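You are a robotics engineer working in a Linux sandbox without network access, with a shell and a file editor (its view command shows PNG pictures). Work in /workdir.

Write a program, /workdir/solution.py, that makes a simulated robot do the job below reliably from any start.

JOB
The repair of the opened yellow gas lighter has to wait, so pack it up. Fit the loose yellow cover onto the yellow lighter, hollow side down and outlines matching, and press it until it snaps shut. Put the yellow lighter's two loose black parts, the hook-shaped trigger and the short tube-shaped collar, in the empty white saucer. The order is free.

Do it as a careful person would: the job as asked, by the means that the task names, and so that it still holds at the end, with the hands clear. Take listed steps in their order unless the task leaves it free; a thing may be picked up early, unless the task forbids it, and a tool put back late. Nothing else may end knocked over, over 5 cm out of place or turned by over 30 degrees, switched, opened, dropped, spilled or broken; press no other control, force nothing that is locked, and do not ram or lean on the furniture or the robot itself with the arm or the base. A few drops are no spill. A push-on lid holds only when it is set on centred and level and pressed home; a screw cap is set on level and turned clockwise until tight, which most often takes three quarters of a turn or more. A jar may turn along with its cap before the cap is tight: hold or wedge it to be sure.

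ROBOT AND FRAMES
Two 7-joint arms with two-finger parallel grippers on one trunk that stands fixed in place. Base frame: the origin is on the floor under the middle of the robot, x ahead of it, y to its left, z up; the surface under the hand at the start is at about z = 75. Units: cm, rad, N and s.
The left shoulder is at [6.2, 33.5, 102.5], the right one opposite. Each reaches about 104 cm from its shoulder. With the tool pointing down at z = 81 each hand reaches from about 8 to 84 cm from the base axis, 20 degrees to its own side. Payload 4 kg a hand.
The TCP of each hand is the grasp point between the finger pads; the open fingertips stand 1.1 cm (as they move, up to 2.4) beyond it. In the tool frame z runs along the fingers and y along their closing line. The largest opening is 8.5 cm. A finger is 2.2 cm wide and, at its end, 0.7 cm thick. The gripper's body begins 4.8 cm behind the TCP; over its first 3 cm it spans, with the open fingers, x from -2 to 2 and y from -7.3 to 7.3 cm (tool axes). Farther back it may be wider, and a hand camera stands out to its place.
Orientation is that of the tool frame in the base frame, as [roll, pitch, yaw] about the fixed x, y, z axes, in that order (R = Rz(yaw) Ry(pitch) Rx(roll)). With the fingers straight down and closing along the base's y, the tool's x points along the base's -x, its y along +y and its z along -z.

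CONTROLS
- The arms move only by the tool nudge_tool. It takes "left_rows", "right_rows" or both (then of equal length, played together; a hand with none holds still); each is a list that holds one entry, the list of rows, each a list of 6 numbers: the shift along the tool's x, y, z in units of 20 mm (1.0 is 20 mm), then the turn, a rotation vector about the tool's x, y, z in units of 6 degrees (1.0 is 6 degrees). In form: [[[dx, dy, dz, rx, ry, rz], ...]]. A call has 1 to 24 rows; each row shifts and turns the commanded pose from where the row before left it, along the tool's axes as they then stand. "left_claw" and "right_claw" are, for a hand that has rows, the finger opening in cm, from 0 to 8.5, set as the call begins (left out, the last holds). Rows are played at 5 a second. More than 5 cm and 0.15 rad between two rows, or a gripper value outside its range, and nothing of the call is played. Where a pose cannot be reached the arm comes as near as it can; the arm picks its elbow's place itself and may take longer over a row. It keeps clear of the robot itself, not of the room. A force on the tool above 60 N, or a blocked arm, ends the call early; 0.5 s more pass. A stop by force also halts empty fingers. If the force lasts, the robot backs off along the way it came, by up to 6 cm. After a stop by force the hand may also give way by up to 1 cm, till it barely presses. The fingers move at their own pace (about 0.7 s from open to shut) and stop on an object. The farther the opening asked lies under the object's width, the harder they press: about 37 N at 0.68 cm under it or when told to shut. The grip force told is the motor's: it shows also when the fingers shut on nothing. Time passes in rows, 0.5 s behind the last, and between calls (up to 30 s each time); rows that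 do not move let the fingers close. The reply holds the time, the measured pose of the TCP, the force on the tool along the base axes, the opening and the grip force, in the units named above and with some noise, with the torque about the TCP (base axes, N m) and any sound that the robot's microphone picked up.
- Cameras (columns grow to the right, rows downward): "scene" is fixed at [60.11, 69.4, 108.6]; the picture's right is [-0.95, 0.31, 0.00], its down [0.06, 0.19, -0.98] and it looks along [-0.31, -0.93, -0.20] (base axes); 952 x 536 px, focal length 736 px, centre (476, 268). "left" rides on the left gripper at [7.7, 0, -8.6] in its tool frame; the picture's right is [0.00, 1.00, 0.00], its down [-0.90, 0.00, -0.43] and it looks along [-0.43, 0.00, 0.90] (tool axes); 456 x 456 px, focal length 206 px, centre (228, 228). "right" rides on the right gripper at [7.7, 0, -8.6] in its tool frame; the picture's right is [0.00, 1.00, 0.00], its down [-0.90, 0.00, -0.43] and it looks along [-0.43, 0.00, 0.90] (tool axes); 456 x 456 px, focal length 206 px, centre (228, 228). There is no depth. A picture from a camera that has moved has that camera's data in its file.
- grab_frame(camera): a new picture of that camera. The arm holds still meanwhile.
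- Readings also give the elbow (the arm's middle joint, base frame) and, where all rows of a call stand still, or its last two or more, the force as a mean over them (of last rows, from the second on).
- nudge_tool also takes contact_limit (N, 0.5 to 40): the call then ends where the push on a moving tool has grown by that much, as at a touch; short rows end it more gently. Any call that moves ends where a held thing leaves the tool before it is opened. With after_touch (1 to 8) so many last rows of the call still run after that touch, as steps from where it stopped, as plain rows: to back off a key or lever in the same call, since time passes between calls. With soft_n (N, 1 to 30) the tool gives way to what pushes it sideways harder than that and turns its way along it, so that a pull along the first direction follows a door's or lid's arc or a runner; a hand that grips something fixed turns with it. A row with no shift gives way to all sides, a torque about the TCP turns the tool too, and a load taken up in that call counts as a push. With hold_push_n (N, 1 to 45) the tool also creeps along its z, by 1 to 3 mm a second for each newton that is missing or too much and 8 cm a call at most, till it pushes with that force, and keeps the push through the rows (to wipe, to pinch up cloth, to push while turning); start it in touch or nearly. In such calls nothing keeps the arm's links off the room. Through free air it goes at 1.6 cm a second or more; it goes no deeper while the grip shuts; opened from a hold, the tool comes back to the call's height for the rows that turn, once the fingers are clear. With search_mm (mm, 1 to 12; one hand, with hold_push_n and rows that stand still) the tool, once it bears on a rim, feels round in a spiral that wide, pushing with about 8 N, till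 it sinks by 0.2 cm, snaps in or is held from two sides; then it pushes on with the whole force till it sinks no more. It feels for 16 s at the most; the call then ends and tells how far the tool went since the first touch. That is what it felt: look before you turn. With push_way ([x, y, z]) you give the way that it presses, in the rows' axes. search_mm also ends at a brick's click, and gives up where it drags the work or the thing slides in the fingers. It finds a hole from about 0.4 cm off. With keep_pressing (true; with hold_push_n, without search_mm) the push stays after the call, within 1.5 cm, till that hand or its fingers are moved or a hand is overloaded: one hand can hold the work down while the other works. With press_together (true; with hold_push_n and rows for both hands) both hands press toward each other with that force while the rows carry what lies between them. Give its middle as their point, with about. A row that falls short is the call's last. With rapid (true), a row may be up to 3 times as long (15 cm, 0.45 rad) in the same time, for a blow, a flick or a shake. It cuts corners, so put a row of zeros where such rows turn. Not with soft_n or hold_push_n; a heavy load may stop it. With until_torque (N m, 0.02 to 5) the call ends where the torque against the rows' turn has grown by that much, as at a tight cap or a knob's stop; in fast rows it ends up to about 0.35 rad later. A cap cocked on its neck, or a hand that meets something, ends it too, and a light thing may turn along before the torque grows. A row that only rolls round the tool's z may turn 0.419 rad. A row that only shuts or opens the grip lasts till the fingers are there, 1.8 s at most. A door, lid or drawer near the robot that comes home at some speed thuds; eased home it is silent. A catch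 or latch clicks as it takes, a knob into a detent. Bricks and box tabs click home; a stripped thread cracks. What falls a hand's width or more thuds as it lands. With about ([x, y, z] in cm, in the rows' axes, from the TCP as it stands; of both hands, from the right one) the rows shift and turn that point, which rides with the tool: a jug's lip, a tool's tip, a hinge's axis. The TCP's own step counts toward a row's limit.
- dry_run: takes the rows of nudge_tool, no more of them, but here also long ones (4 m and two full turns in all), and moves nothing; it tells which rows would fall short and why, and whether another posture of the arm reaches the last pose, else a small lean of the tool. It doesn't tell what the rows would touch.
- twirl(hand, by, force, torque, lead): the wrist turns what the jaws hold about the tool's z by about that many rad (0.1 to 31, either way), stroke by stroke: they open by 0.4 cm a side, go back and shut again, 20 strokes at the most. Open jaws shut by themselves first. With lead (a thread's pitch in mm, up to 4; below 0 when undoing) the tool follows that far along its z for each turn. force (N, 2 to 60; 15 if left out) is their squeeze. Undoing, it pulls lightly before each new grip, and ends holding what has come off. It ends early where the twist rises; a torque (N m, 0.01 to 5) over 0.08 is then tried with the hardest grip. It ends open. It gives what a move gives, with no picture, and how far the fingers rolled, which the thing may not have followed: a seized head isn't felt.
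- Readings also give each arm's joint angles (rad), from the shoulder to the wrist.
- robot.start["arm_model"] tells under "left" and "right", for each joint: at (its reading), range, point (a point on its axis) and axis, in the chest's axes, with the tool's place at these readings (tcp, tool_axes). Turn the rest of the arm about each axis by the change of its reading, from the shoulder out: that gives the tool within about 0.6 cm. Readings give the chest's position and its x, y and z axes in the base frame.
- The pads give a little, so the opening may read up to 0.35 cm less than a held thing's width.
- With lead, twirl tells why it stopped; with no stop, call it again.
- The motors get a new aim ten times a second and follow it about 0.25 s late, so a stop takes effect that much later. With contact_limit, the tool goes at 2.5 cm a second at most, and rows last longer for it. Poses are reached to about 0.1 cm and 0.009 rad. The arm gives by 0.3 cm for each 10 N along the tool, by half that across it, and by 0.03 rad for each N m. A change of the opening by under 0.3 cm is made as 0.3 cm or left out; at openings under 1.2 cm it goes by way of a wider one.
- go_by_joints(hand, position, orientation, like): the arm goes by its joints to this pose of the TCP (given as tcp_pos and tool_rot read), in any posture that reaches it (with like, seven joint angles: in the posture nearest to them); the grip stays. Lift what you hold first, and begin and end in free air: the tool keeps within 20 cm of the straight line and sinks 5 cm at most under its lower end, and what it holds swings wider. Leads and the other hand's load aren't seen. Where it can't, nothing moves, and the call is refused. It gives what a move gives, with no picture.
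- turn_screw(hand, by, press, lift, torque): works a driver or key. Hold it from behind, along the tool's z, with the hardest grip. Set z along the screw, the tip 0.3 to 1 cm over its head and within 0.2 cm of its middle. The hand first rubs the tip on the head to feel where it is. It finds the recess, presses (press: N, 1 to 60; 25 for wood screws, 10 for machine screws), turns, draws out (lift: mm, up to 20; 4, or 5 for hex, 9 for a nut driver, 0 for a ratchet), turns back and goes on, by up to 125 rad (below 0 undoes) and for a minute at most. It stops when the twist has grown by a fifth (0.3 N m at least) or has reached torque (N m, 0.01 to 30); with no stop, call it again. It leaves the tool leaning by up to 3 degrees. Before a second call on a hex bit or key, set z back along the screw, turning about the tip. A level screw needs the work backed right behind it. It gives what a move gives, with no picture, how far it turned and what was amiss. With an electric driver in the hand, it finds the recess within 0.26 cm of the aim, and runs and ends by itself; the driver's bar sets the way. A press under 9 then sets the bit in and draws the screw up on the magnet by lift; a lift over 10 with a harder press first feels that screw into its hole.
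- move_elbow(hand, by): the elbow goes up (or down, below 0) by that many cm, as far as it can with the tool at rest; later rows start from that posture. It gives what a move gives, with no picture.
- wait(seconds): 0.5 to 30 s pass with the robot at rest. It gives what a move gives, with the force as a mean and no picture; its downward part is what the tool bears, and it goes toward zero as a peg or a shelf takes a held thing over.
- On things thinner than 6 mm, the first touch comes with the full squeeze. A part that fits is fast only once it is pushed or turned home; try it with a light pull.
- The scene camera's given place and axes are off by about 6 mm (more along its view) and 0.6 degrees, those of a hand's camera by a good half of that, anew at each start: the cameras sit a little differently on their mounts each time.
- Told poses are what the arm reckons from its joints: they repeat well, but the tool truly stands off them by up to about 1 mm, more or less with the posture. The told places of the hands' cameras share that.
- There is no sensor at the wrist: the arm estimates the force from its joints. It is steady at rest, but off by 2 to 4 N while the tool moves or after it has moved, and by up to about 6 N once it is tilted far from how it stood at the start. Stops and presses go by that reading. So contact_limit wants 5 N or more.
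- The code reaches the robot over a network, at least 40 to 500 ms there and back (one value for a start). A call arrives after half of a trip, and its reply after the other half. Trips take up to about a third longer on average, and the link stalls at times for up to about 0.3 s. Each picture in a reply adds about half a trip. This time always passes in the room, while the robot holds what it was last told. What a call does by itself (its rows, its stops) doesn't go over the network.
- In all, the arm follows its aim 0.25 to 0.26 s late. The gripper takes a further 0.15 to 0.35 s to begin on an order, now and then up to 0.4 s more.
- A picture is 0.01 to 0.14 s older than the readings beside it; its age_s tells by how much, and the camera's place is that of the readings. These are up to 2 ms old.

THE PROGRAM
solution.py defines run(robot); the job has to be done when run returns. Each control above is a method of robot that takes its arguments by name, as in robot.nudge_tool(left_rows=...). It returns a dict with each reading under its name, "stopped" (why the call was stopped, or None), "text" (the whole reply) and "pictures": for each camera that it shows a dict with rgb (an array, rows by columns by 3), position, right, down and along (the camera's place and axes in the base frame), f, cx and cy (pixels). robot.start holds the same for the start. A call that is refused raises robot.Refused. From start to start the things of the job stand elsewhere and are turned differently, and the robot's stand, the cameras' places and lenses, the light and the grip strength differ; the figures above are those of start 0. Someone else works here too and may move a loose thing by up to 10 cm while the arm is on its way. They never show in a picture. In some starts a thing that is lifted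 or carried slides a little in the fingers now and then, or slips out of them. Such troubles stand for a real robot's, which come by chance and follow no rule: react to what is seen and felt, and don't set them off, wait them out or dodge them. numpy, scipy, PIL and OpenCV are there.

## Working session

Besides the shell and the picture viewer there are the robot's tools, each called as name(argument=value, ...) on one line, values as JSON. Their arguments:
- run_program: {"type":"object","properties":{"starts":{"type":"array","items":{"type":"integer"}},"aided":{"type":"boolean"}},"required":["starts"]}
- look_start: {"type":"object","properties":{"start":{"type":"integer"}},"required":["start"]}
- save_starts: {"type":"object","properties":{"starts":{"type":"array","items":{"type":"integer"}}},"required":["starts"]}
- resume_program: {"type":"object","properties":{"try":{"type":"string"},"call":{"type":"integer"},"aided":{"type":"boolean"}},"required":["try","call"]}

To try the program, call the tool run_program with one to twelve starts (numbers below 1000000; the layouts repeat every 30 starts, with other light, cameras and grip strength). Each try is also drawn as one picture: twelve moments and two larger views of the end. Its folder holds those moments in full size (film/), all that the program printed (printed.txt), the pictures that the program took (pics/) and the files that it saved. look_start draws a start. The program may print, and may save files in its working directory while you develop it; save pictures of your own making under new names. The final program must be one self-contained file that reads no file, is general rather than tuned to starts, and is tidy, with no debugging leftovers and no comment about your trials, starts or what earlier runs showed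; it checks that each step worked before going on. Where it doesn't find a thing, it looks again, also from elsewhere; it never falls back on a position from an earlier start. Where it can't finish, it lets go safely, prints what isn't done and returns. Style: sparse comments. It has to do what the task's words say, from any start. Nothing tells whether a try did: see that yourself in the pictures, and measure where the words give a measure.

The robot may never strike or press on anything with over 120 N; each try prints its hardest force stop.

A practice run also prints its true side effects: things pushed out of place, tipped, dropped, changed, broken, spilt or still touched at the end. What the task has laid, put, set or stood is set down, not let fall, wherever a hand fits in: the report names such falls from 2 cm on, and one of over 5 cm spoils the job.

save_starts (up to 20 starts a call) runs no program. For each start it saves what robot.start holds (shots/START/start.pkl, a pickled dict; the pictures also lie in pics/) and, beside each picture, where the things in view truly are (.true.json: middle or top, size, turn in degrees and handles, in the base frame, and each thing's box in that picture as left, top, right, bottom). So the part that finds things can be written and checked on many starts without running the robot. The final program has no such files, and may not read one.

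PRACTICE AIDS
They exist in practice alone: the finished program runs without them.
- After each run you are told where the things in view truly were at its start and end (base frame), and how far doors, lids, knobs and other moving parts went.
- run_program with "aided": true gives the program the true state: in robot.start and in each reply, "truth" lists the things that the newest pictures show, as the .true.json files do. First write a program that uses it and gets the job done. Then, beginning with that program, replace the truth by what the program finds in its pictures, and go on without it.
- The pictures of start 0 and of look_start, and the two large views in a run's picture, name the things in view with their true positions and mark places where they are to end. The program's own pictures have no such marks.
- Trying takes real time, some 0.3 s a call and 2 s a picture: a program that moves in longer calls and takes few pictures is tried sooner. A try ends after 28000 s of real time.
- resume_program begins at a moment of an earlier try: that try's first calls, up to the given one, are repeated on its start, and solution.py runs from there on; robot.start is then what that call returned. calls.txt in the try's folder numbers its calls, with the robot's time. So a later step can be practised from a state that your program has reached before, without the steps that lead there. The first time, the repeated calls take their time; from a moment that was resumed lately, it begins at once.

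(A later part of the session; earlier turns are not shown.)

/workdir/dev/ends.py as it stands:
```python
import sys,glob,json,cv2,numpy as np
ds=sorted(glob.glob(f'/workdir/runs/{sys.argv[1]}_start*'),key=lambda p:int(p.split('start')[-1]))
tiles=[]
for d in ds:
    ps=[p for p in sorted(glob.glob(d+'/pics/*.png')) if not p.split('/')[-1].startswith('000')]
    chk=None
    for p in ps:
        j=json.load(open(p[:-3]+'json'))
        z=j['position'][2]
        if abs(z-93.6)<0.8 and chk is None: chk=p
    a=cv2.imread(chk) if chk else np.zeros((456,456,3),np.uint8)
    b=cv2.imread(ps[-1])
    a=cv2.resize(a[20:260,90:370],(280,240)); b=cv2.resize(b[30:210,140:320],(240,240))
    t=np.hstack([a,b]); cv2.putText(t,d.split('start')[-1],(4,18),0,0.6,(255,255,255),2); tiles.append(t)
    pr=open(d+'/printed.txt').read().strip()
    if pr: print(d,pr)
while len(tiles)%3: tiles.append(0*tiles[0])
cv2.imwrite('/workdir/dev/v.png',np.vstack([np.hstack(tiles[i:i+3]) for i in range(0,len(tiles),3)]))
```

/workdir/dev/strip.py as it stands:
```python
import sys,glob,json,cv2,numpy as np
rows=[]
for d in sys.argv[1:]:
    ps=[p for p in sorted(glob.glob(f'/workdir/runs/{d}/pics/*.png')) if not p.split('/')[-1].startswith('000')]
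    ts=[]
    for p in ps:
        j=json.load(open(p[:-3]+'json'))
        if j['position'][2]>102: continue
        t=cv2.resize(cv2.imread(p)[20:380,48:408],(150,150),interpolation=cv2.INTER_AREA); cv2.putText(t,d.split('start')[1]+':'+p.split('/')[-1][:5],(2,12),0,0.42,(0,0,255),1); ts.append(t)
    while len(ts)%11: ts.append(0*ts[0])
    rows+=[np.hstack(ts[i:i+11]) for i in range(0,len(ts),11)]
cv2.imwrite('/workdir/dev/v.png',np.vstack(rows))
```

View /workdir/dev/v.png

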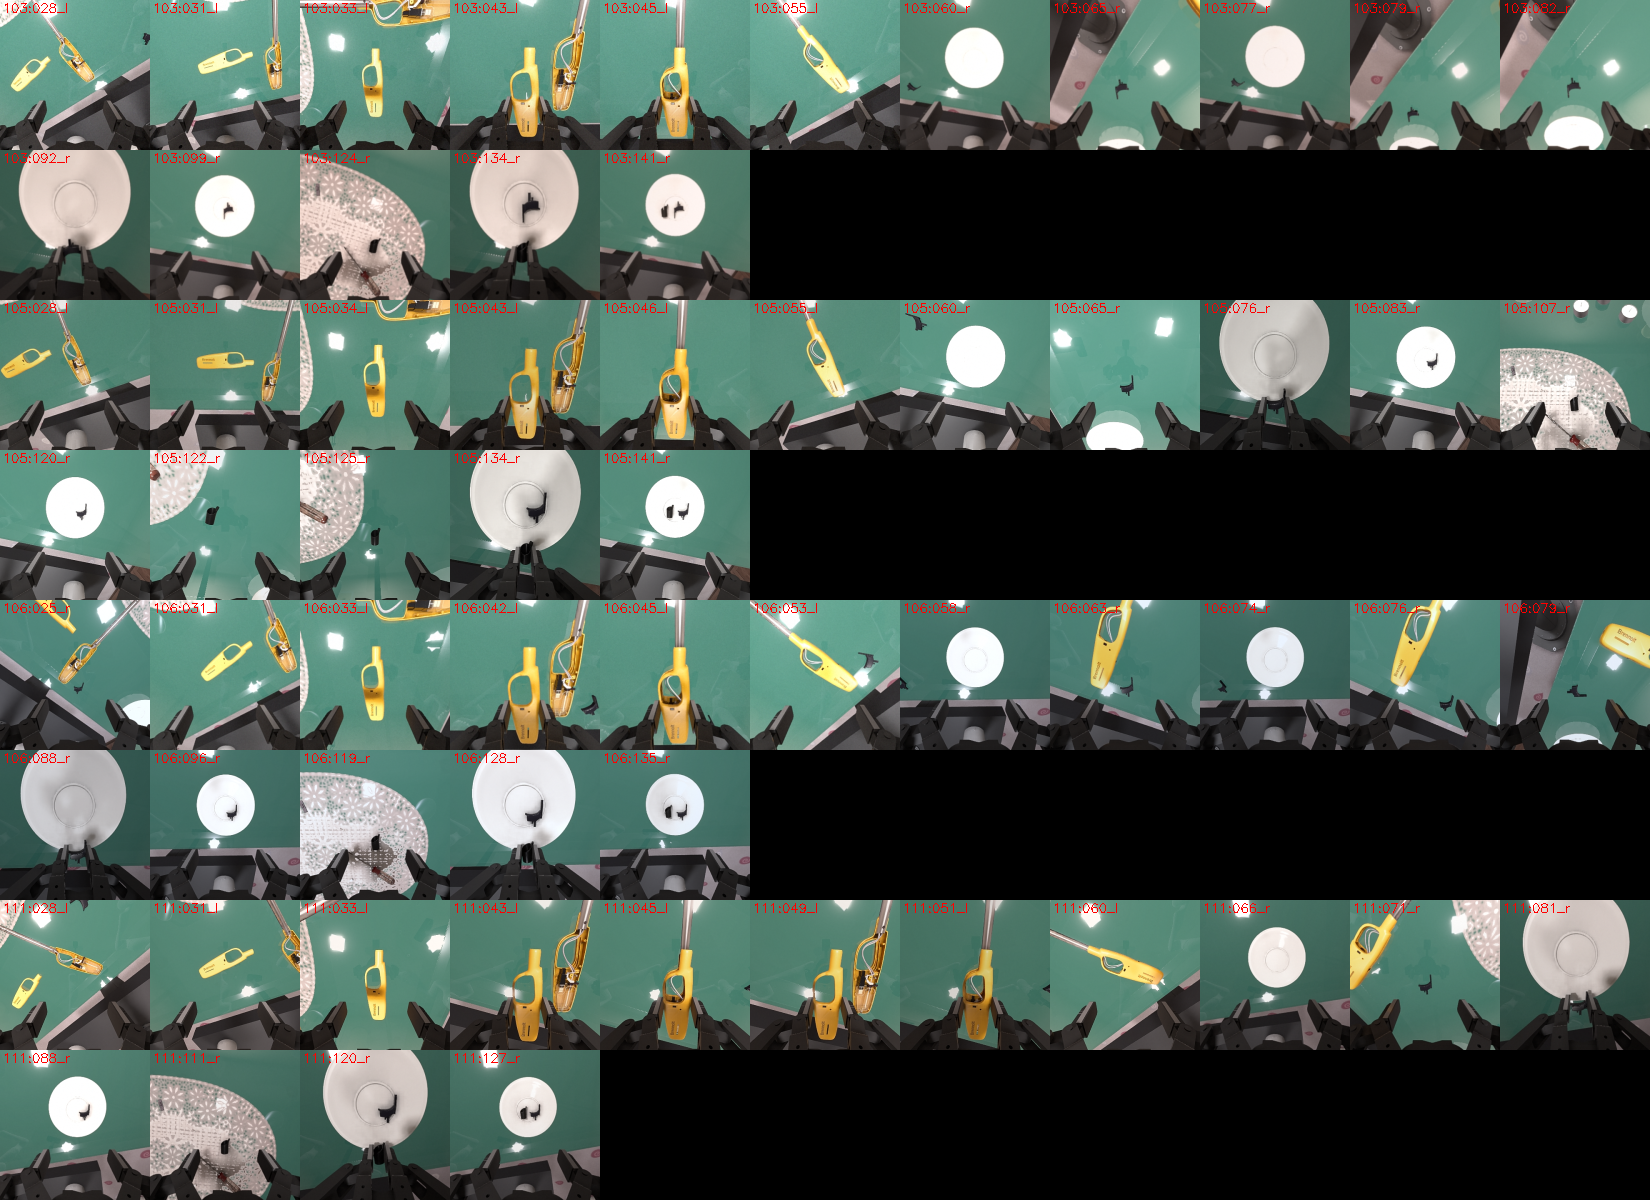

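run_program(starts=[112,113,114,115,116,117,118,119,120])

```text
start 112: the program ran to its end; ended at 202 s after 120 calls; force stops 0; side effects: none; picture: runs/023_start112/film.png
truly, at the start (base frame, cm): gas lighter middle [46.3, 7.6, 75.7], turned 178.0 degrees; lighter trigger middle [51.4, -0.2, 75.4], turned 53.0 degrees; parts saucer middle [44.0, -19.6, 76.0], turned -73.0 degrees; lighter collar middle [79.0, -1.6, 75.9], turned -174.0 degrees; lighter cover middle [47.5, 23.7, 75.5], turned -90.0 degrees; yellow lighter flame lever middle [53.8, 9.0, 75.9], turned to 0.0 degrees (shut -14.0, open 14.0); yellow lighter gas lever middle [52.8, 7.7, 76.1], slid to -0.0 (shut 0.0, open 0.4); ignition wire middle [48.9, 7.2, 76.1]; gas hose middle [49.6, 7.5, 75.7]; yellow lighter igniter button middle [51.6, 6.7, 75.9], slid to -0.0 (shut 0.0, open 0.4); small screwdriver middle [72.5, -0.7, 75.8], turned 51.0 degrees; tape roll middle [72.2, 34.5, 76.3], turned -70.0 degrees; tweezers middle [65.5, 47.6, 75.4], turned -8.0 degrees; nozzle insulator middle [68.7, 4.5, 75.4], turned -62.0 degrees; tweezer arm middle [65.0, 48.1, 75.4], turned to -0.0 degrees (shut 0.0, open 4.0); lace mat middle [75.0, 10.0, 75.0], its own corners [[62.6, 27.3, 75.0], [62.6, -7.4, 75.0], [87.4, -7.4, 75.0], [87.4, 27.3, 75.0]], 100% lying open
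truly, at the end (base frame, cm): gas lighter middle [46.4, 7.5, 75.7], turned 177.0 degrees; lighter trigger middle [44.5, -21.2, 76.0], turned 103.0 degrees; parts saucer middle [44.0, -19.8, 76.0], turned -73.0 degrees; lighter collar middle [42.8, -18.4, 76.4], turned -159.0 degrees
truly, parts that move: yellow lighter flame lever turns from -14 (shut) to 14 (open) degrees: 0 at the start, 0 to 0 on the way, 0 at the end; yellow lighter gas lever slides from 0 (shut) to 4 (open) mm: -0 at the start, -0 to -0 on the way, -0 at the end; yellow lighter igniter button slides from 0 (shut) to 4 (open) mm: -0 at the start, -0 to -0 on the way, -0 at the end; tweezer arm turns from 0 (shut) to 4 (open) degrees: -0 at the start, -0 to -0 on the way, -0 at the end

start 113: the program ran to its end; ended at 206 s after 102 calls; force stops 0; side effects: none; picture: runs/023_start113/film.png
truly, at the start (base frame, cm): gas lighter middle [43.1, 10.5, 75.7], turned 0.0 degrees; lighter trigger middle [39.9, 2.7, 75.4], turned -112.0 degrees; parts saucer middle [42.4, -24.9, 76.0], turned 36.0 degrees; lighter collar middle [74.0, -1.6, 75.9], turned -174.0 degrees; tape roll middle [67.2, 34.5, 76.3], turned -70.0 degrees; spare screw middle [66.5, 26.4, 75.2], turned -133.0 degrees; tweezers middle [60.5, 47.6, 75.4], turned -8.0 degrees; tweezer arm middle [60.0, 48.1, 75.4], turned to -0.0 degrees (shut 0.0, open 4.0); tape strip middle [71.6, 40.4, 75.3], turned -82.0 degrees; lighter cover middle [42.5, 23.7, 75.5], turned -90.0 degrees; tape strip middle [71.4, 42.2, 75.3], turned -82.0 degrees; tape strip middle [71.1, 44.0, 75.3], turned -82.0 degrees; tape tile middle [73.5, 42.5, 75.1], turned -82.0 degrees; pliers middle [59.8, 56.2, 75.8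], turned -22.0 degrees; small screwdriver middle [67.5, -0.7, 75.8], turned 51.0 degrees; ignition wire middle [40.5, 10.8, 76.1]
truly, at the end (base frame, cm): gas lighter middle [43.2, 10.4, 75.7], turned 0.0 degrees; lighter trigger middle [42.9, -26.9, 76.0], turned -88.0 degrees; parts saucer middle [42.5, -25.1, 76.0], turned 35.0 degrees; lighter collar middle [42.4, -24.0, 76.4], turned -164.0 degrees; candle snuffer middle [58.6, -51.7, 76.6], turned -78.0 degrees; tweezers middle [60.5, 47.6, 75.4], turned -8.0 degrees; tweezer arm middle [60.0, 48.1, 75.4], turned to -0.0 degrees (shut 0.0, open 4.0)
truly, parts that move: tweezer arm turns from 0 (shut) to 4 (open) degrees: -0 at the start, -0 to -0 on the way, -0 at the end; yellow lighter igniter button slides from 0 (shut) to 4 (open) mm: -0 at the start, -0 to -0 on the way, -0 at the end; yellow lighter gas lever slides from 0 (shut) to 4 (open) mm: -0 at the start, -0 to -0 on the way, -0 at the end; yellow lighter flame lever turns from -14 (shut) to 14 (open) degrees: 0 at the start, 0 to 0 on the way, 0 at the end

start 114: the program ran to its end; ended at 220 s after 120 calls; force stops 0; side effects: none; picture: runs/023_start114/film.png
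truly, at the start (base frame, cm): gas lighter middle [48.1, 5.5, 75.7], turned 0.0 degrees; lighter trigger middle [54.2, -1.0, 75.4], turned -114.0 degrees; parts saucer middle [51.5, -35.3, 76.0], turned 48.0 degrees; lighter collar middle [79.0, -6.6, 75.9], turned -174.0 degrees; lighter cover middle [47.5, 18.7, 75.5], turned -90.0 degrees; ignition wire middle [45.5, 5.8, 76.1]; yellow lighter igniter button middle [42.7, 6.1, 75.9], slid to -0.0 (shut 0.0, open 0.4); yellow lighter gas lever middle [41.6, 5.1, 76.1], slid to -0.0 (shut 0.0, open 0.4); gas hose middle [44.8, 5.5, 75.6]; yellow lighter flame lever middle [40.7, 3.8, 75.9], turned to 0.0 degrees (shut -14.0, open 14.0); small screwdriver middle [72.5, -5.7, 75.8], turned 51.0 degrees; nozzle insulator middle [68.7, -0.5, 75.4], turned -62.0 degrees; lace mat middle [75.0, 5.0, 75.0], its own corners [[62.6, 22.3, 75.0], [62.6, -12.4, 75.0], [87.4, -12.4, 75.0], [87.4, 22.3, 75.0]], 100% lying open; tape roll middle [72.2, 29.5, 76.3], turned -70.0 degrees; case screw middle [81.6, 0.4, 75.2], turned -117.0 degrees; can cap middle [85.0, -48.0, 91.1], turned 110.0 degrees
truly, at the end (base frame, cm): gas lighter middle [48.1, 5.4, 75.7], turned 0.0 degrees; lighter trigger middle [50.9, -36.6, 76.0], turned -103.0 degrees; parts saucer middle [51.5, -35.3, 76.0], turned 48.0 degrees; lighter collar middle [50.1, -33.4, 76.3], turned -179.0 degrees; tweezers middle [65.5, 42.6, 75.4], turned -8.0 degrees; candle snuffer middle [63.6, -56.7, 76.6], turned -78.0 degrees
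truly, parts that move: yellow lighter igniter button slides from 0 (shut) to 4 (open) mm: -0 at the start, -0 to -0 on the way, -0 at the end; yellow lighter gas lever slides from 0 (shut) to 4 (open) mm: -0 at the start, -0 to -0 on the way, -0 at the end; yellow lighter flame lever turns from -14 (shut) to 14 (open) degrees: 0 at the start, 0 to 0 on the way, 0 at the end; tweezer arm turns from 0 (shut) to 4 (open) degrees: -0 at the start, -0 to -0 on the way, -0 at the end

start 115: the program ran to its end; ended at 213 s after 102 calls; force stops 0; side effects: none; picture: runs/023_start115/film.png
truly, at the start (base frame, cm): gas lighter middle [48.1, 5.5, 75.7], turned 0.0 degrees; lighter trigger middle [53.9, -2.4, 75.4], turned -43.0 degrees; parts saucer middle [43.6, -30.7, 76.0], turned 138.0 degrees; lighter collar middle [79.0, -6.6, 75.9], turned -174.0 degrees; lighter cover middle [47.5, 18.7, 75.5], turned -90.0 degrees; ignition wire middle [45.5, 5.8, 76.1]; gas hose middle [44.8, 5.5, 75.6]; yellow lighter igniter button middle [42.7, 6.1, 75.9], slid to -0.0 (shut 0.0, open 0.4); yellow lighter gas lever middle [41.6, 5.1, 76.1], slid to -0.0 (shut 0.0, open 0.4); yellow lighter flame lever middle [40.7, 3.8, 75.9], turned to 0.0 degrees (shut -14.0, open 14.0); tape roll middle [72.2, 29.5, 76.3], turned -70.0 degrees; nozzle insulator middle [68.7, -0.5, 75.4], turned -62.0 degrees; lace mat middle [75.0, 5.0, 75.0], its own corners [[62.6, 22.3, 75.0], [62.6, -12.4, 75.0], [87.4, -12.4, 75.0], [87.4, 22.3, 75.0]], 100% lying open; tweezers middle [65.5, 42.6, 75.4], turned -8.0 degrees; tweezer arm middle [65.0, 43.1, 75.4], turned to -0.0 degrees (shut 0.0, open 4.0); small screwdriver middle [72.5, -5.7, 75.8], turned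 51.0 degrees
truly, at the end (base frame, cm): gas lighter middle [48.1, 5.4, 75.7], turned 0.0 degrees; lighter trigger middle [43.1, -32.2, 76.0], turned -95.0 degrees; parts saucer middle [43.6, -30.8, 76.0], turned 138.0 degrees; lighter collar middle [41.9, -29.2, 76.3], turned -173.0 degrees; tweezers middle [65.5, 42.6, 75.4], turned -8.0 degrees; candle snuffer middle [63.6, -56.7, 76.6], turned -78.0 degrees
truly, parts that move: yellow lighter igniter button slides from 0 (shut) to 4 (open) mm: -0 at the start, -0 to -0 on the way, -0 at the end; yellow lighter gas lever slides from 0 (shut) to 4 (open) mm: -0 at the start, -0 to -0 on the way, -0 at the end; yellow lighter flame lever turns from -14 (shut) to 14 (open) degrees: 0 at the start, 0 to 0 on the way, 0 at the end; tweezer arm turns from 0 (shut) to 4 (open) degrees: -0 at the start, -0 to -0 on the way, -0 at the end

start 116: the program ran to its end; ended at 181 s after 102 calls; force stops 0; side effects: none; picture: runs/023_start116/film.png
truly, at the start (base frame, cm): gas lighter middle [41.0, 13.4, 75.7], turned 13.0 degrees; lighter trigger middle [36.0, -2.7, 75.4], turned -160.0 degrees; parts saucer middle [45.6, -26.2, 76.0], turned -71.0 degrees; lighter collar middle [74.0, 3.4, 75.9], turned -174.0 degrees; lighter cover middle [42.5, 28.7, 75.5], turned -90.0 degrees; ignition wire middle [38.4, 13.1, 76.1]; gas hose middle [37.7, 12.6, 75.6]; yellow lighter gas lever middle [34.7, 11.5, 76.1], slid to -0.0 (shut 0.0, open 0.4); yellow lighter flame lever middle [34.2, 10.0, 75.9], turned to 0.0 degrees (shut -14.0, open 14.0); lace mat middle [70.0, 15.0, 75.0], its own corners [[57.6, 32.3, 75.0], [57.6, -2.4, 75.0], [82.4, -2.4, 75.0], [82.4, 32.3, 75.0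]], 100% lying open; tape roll middle [67.2, 39.5, 76.3], turned -70.0 degrees; small screwdriver middle [67.5, 4.3, 75.8], turned 51.0 degrees; tweezers middle [60.5, 52.6, 75.4], turned -8.0 degrees; spare slide catch middle [81.0, 17.4, 75.3], turned 16.0 degrees; tweezer arm middle [60.0, 53.1, 75.4], turned to -0.0 degrees (shut 0.0, open 4.0)
truly, at the end (base frame, cm): gas lighter middle [41.0, 13.4, 75.7], turned 13.0 degrees; lighter trigger middle [45.9, -27.6, 76.0], turned 89.0 degrees; parts saucer middle [45.6, -26.3, 76.0], turned -71.0 degrees; lighter collar middle [45.1, -24.8, 76.3], turned -169.0 degrees; candle snuffer middle [58.6, -46.7, 76.6], turned -78.0 degrees; tweezers middle [60.5, 52.6, 75.4], turned -8.0 degrees; tweezer arm middle [60.0, 53.1, 75.4], turned to -0.0 degrees (shut 0.0, open 4.0); pliers middle [59.8, 61.2, 75.8], turned -22.0 degrees; tape roll middle [67.2, 39.5, 76.3], turned -70.0 degrees
truly, parts that move: yellow lighter gas lever slides from 0 (shut) to 4 (open) mm: -0 at the start, -0 to -0 on the way, -0 at the end; yellow lighter flame lever turns from -14 (shut) to 14 (open) degrees: 0 at the start, 0 to 0 on the way, 0 at the end; tweezer arm turns from 0 (shut) to 4 (open) degrees: -0 at the start, -0 to -0 on the way, -0 at the end; yellow lighter igniter button slides from 0 (shut) to 4 (open) mm: -0 at the start, -0 to -0 on the way, -0 at the end

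start 117: the program ran to its end; ended at 215 s after 102 calls; force stops 0; side effects: none; picture: runs/023_start117/film.png
truly, at the start (base frame, cm): gas lighter middle [40.2, 7.3, 75.7], turned 34.0 degrees; lighter trigger middle [48.8, 25.0, 75.4], turned 147.0 degrees; parts saucer middle [48.9, -19.8, 76.0], turned -74.0 degrees; lighter collar middle [74.0, 3.4, 75.9], turned -174.0 degrees; lighter cover middle [42.5, 28.7, 75.5], turned -90.0 degrees; small screwdriver middle [67.5, 4.3, 75.8], turned 51.0 degrees; yellow lighter flame lever middle [35.0, 1.7, 75.9], turned to 0.0 degrees (shut -14.0, open 14.0); yellow lighter gas lever middle [35.0, 3.3, 76.1], slid to -0.0 (shut 0.0, open 0.4); ignition wire middle [37.9, 6.0, 76.1]; gas hose middle [37.5, 5.3, 75.6]; yellow lighter igniter button middle [35.4, 4.8, 75.9], slid to -0.0 (shut 0.0, open 0.4); can cap middle [80.0, -38.0, 91.1], turned 110.0 degrees; tape roll middle [67.2, 39.5, 76.3], turned -70.0 degrees; butane can middle [80.0, -38.0, 82.8], turned 110.0 degrees; tweezers middle [60.5, 52.6, 75.4], turned -8.0 degrees; lace mat middle [70.0, 15.0, 75.0], its own corners [[57.6, 32.3, 75.0], [57.6, -2.4, 75.0], [82.4, -2.4, 75.0], [82.4, 32.3, 75.0]], 100% lying open
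truly, at the end (base frame, cm): gas lighter middle [40.3, 7.2, 75.7], turned 34.0 degrees; lighter trigger middle [47.9, -21.2, 76.0], turned 98.0 degrees; parts saucer middle [48.9, -19.8, 76.0], turned -74.0 degrees; lighter collar middle [47.1, -17.9, 76.3], turned -155.0 degrees; candle snuffer middle [58.6, -46.7, 76.6], turned -78.0 degrees; tweezers middle [60.5, 52.6, 75.4], turned -8.0 degrees; tweezer arm middle [60.0, 53.1, 75.4], turned to -0.0 degrees (shut 0.0, open 4.0); pliers middle [59.8, 61.2, 75.8], turned -22.0 degrees; tape roll middle [67.2, 39.5, 76.3], turned -70.0 degrees; sponge middle [68.0, -51.0, 76.6]
truly, parts that move: yellow lighter flame lever turns from -14 (shut) to 14 (open) degrees: 0 at the start, 0 to 0 on the way, 0 at the end; yellow lighter gas lever slides from 0 (shut) to 4 (open) mm: -0 at the start, -0 to -0 on the way, -0 at the end; yellow lighter igniter button slides from 0 (shut) to 4 (open) mm: -0 at the start, -0 to -0 on the way, -0 at the end; tweezer arm turns from 0 (shut) to 4 (open) degrees: -0 at the start, -0 to -0 on the way, -0 at the end; spray bottle trigger turns from 0 (shut) to 20 (open) degrees: -0 at the start, -0 to -0 on the way, -0 at the end

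start 118: the program ran to its end; ended at 183 s after 102 calls; force stops 0; side effects: none; picture: runs/023_start118/film.png
truly, at the start (base frame, cm): gas lighter middle [43.1, 5.5, 75.7], turned 0.0 degrees; lighter trigger middle [45.3, -3.4, 75.4], turned 88.0 degrees; parts saucer middle [36.9, -33.1, 76.0], turned 20.0 degrees; lighter collar middle [74.0, -6.6, 75.9], turned -174.0 degrees; lighter cover middle [42.5, 18.7, 75.5], turned -90.0 degrees; ignition wire middle [40.5, 5.8, 76.1]; gas hose middle [39.8, 5.5, 75.6]; yellow lighter gas lever middle [36.6, 5.1, 76.1], slid to -0.0 (shut 0.0, open 0.4); yellow lighter flame lever middle [35.7, 3.8, 75.9], turned to 0.0 degrees (shut -14.0, open 14.0); small screwdriver middle [67.5, -5.7, 75.8], turned 51.0 degrees; nozzle insulator middle [63.7, -0.5, 75.4], turned -62.0 degrees; spare screw middle [66.5, 21.4, 75.2], turned -133.0 degrees; tape roll middle [67.2, 29.5, 76.3], turned -70.0 degrees; candle snuffer middle [58.6, -56.7, 76.6], turned -78.0 degrees; tweezers middle [60.5, 42.6, 75.4], turned -8.0 degrees; butane can middle [80.0, -48.0, 82.8], turned 110.0 degrees
truly, at the end (base frame, cm): gas lighter middle [43.2, 5.5, 75.7], turned 0.0 degrees; lighter trigger middle [36.4, -34.5, 76.0], turned 83.0 degrees; parts saucer middle [36.8, -33.2, 76.0], turned 20.0 degrees; lighter collar middle [36.3, -31.2, 76.4], turned -179.0 degrees; candle snuffer middle [58.6, -56.7, 76.6], turned -78.0 degrees
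truly, parts that move: yellow lighter gas lever slides from 0 (shut) to 4 (open) mm: -0 at the start, -0 to -0 on the way, -0 at the end; yellow lighter flame lever turns from -14 (shut) to 14 (open) degrees: 0 at the start, 0 to 0 on the way, 0 at the end; tweezer arm turns from 0 (shut) to 4 (open) degrees: -0 at the start, -0 to -0 on the way, -0 at the end; yellow lighter igniter button slides from 0 (shut) to 4 (open) mm: -0 at the start, -0 to -0 on the way, -0 at the end

start 119: the program ran to its end; ended at 189 s after 102 calls; force stops 0; side effects: none; picture: runs/023_start119/film.png
truly, at the start (base frame, cm): gas lighter middle [38.1, 5.5, 75.7], turned 0.0 degrees; lighter trigger middle [35.6, -3.6, 75.4], turned 140.0 degrees; parts saucer middle [33.5, -17.3, 76.0], turned -173.0 degrees; lighter collar middle [69.0, -6.6, 75.9], turned -174.0 degrees; lighter cover middle [37.5, 18.7, 75.5], turned -90.0 degrees; tape roll middle [62.2, 29.5, 76.3], turned -70.0 degrees; small screwdriver middle [62.5, -5.7, 75.8], turned 51.0 degrees; tweezers middle [55.5, 42.6, 75.4], turned -8.0 degrees; tweezer arm middle [55.0, 43.1, 75.4], turned to -0.0 degrees (shut 0.0, open 4.0); tape strip middle [66.6, 35.4, 75.3], turned -82.0 degrees; ignition wire middle [35.5, 5.8, 76.1]; tape strip middle [66.4, 37.2, 75.3], turned -82.0 degrees; gas hose middle [34.8, 5.5, 75.6]; tape strip middle [66.1, 39.0, 75.3], turned -82.0 degrees; yellow lighter igniter button middle [32.7, 6.1, 75.9], slid to -0.0 (shut 0.0, open 0.4); tape tile middle [68.5, 37.5, 75.1], turned -82.0 degrees
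truly, at the end (base frame, cm): gas lighter middle [38.2, 5.3, 75.7], turned 0.0 degrees; lighter trigger middle [34.0, -18.6, 76.0], turned 109.0 degrees; parts saucer middle [33.5, -17.3, 76.0], turned -173.0 degrees; lighter collar middle [32.7, -15.5, 76.4], turned -150.0 degrees; pliers middle [54.8, 51.2, 75.8], turned -22.0 degrees; tweezers middle [55.5, 42.6, 75.4], turned -8.0 degrees; candle snuffer middle [53.6, -56.7, 76.6], turned -78.0 degrees; tweezer arm middle [55.0, 43.1, 75.4], turned to -0.0 degrees (shut 0.0, open 4.0); tape roll middle [62.2, 29.5, 76.3], turned -70.0 degrees; tape strip middle [66.1, 39.0, 75.3], turned -82.0 degrees
truly, parts that move: tweezer arm turns from 0 (shut) to 4 (open) degrees: -0 at the start, -0 to -0 on the way, -0 at the end; yellow lighter igniter button slides from 0 (shut) to 4 (open) mm: -0 at the start, -0 to -0 on the way, -0 at the end; yellow lighter gas lever slides from 0 (shut) to 4 (open) mm: -0 at the start, -0 to -0 on the way, -0 at the end; yellow lighter flame lever turns from -14 (shut) to 14 (open) degrees: 0 at the start, 0 to 0 on the way, 0 at the end

start 120: the program ran to its end; ended at 222 s after 120 calls; force stops 0; side effects: none; picture: runs/023_start120/film.png
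truly, at the start (base frame, cm): gas lighter middle [38.1, -4.5, 75.7], turned 0.0 degrees; lighter trigger middle [35.8, -18.5, 75.4], turned -128.0 degrees; parts saucer middle [38.7, -46.5, 76.0], turned -93.0 degrees; lighter collar middle [69.0, -16.6, 75.9], turned -174.0 degrees; can cap middle [75.0, -58.0, 91.1], turned 110.0 degrees; candle snuffer middle [53.6, -66.7, 76.6], turned -78.0 degrees; butane can middle [75.0, -58.0, 82.8], turned 110.0 degrees; sponge middle [63.0, -71.0, 76.6]; nozzle insulator middle [58.7, -10.5, 75.4], turned -62.0 degrees; lace mat middle [65.0, -5.0, 75.0], its own corners [[52.6, 12.3, 75.0], [52.6, -22.4, 75.0], [77.4, -22.4, 75.0], [77.4, 12.3, 75.0]], 100% lying open; small screwdriver middle [62.5, -15.7, 75.8], turned 51.0 degrees; ignition wire middle [35.5, -4.2, 76.1]; gas hose middle [34.8, -4.5, 75.6]; lighter cover middle [37.5, 8.7, 75.5], turned -90.0 degrees; tape roll middle [62.2, 19.5, 76.3], turned -70.0 degrees; yellow lighter gas lever middle [31.6, -4.9, 76.1], slid to -0.0 (shut 0.0, open 0.4)
truly, at the end (base frame, cm): gas lighter middle [38.1, -4.5, 75.7], turned 0.0 degrees; lighter trigger middle [38.3, -47.8, 76.0], turned -122.0 degrees; parts saucer middle [38.8, -46.3, 76.0], turned -93.0 degrees; lighter collar middle [39.7, -44.8, 76.3], turned 159.0 degrees; pliers middle [54.8, 41.2, 75.8], turned -22.0 degrees; tweezers middle [55.5, 32.6, 75.4], turned -8.0 degrees; tweezer arm middle [55.0, 33.1, 75.4], turned to -0.0 degrees (shut 0.0, open 4.0); candle snuffer middle [53.6, -66.7, 76.6], turned -78.0 degrees
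truly, parts that move: yellow lighter gas lever slides from 0 (shut) to 4 (open) mm: -0 at the start, -0 to -0 on the way, -0 at the end; yellow lighter flame lever turns from -14 (shut) to 14 (open) degrees: 0 at the start, 0 to 0 on the way, 0 at the end; tweezer arm turns from 0 (shut) to 4 (open) degrees: -0 at the start, -0 to -0 on the way, -0 at the end; yellow lighter igniter button slides from 0 (shut) to 4 (open) mm: -0 at the start, -0 to -0 on the way, -0 at the end
```

```bash
cd /workdir; python3 dev/ends.py 023
```

```text
(no output)
```

View /workdir/dev/v.png

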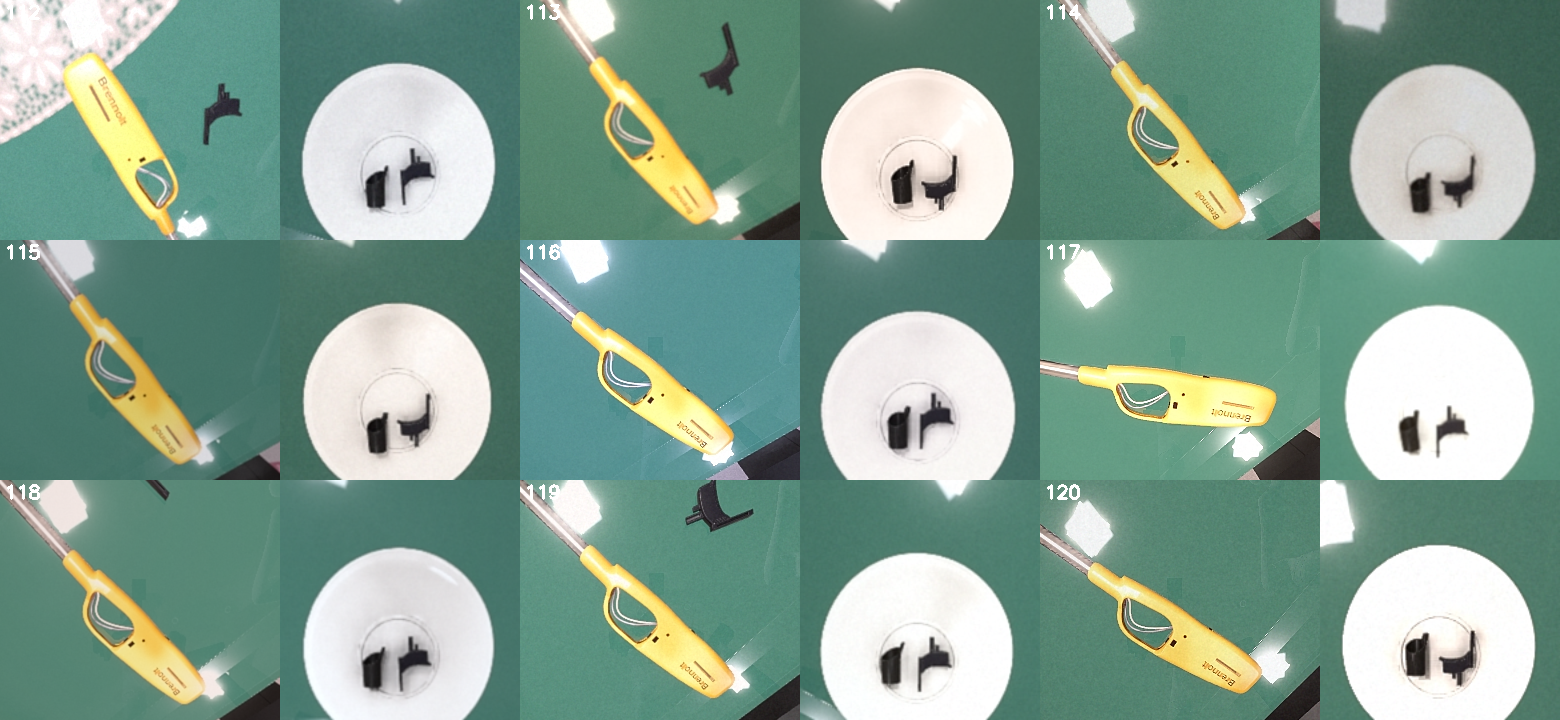

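```bash
cd /workdir; python3 dev/strip.py 023_start112 023_start114 023_start120
```

```text
(no output)
```

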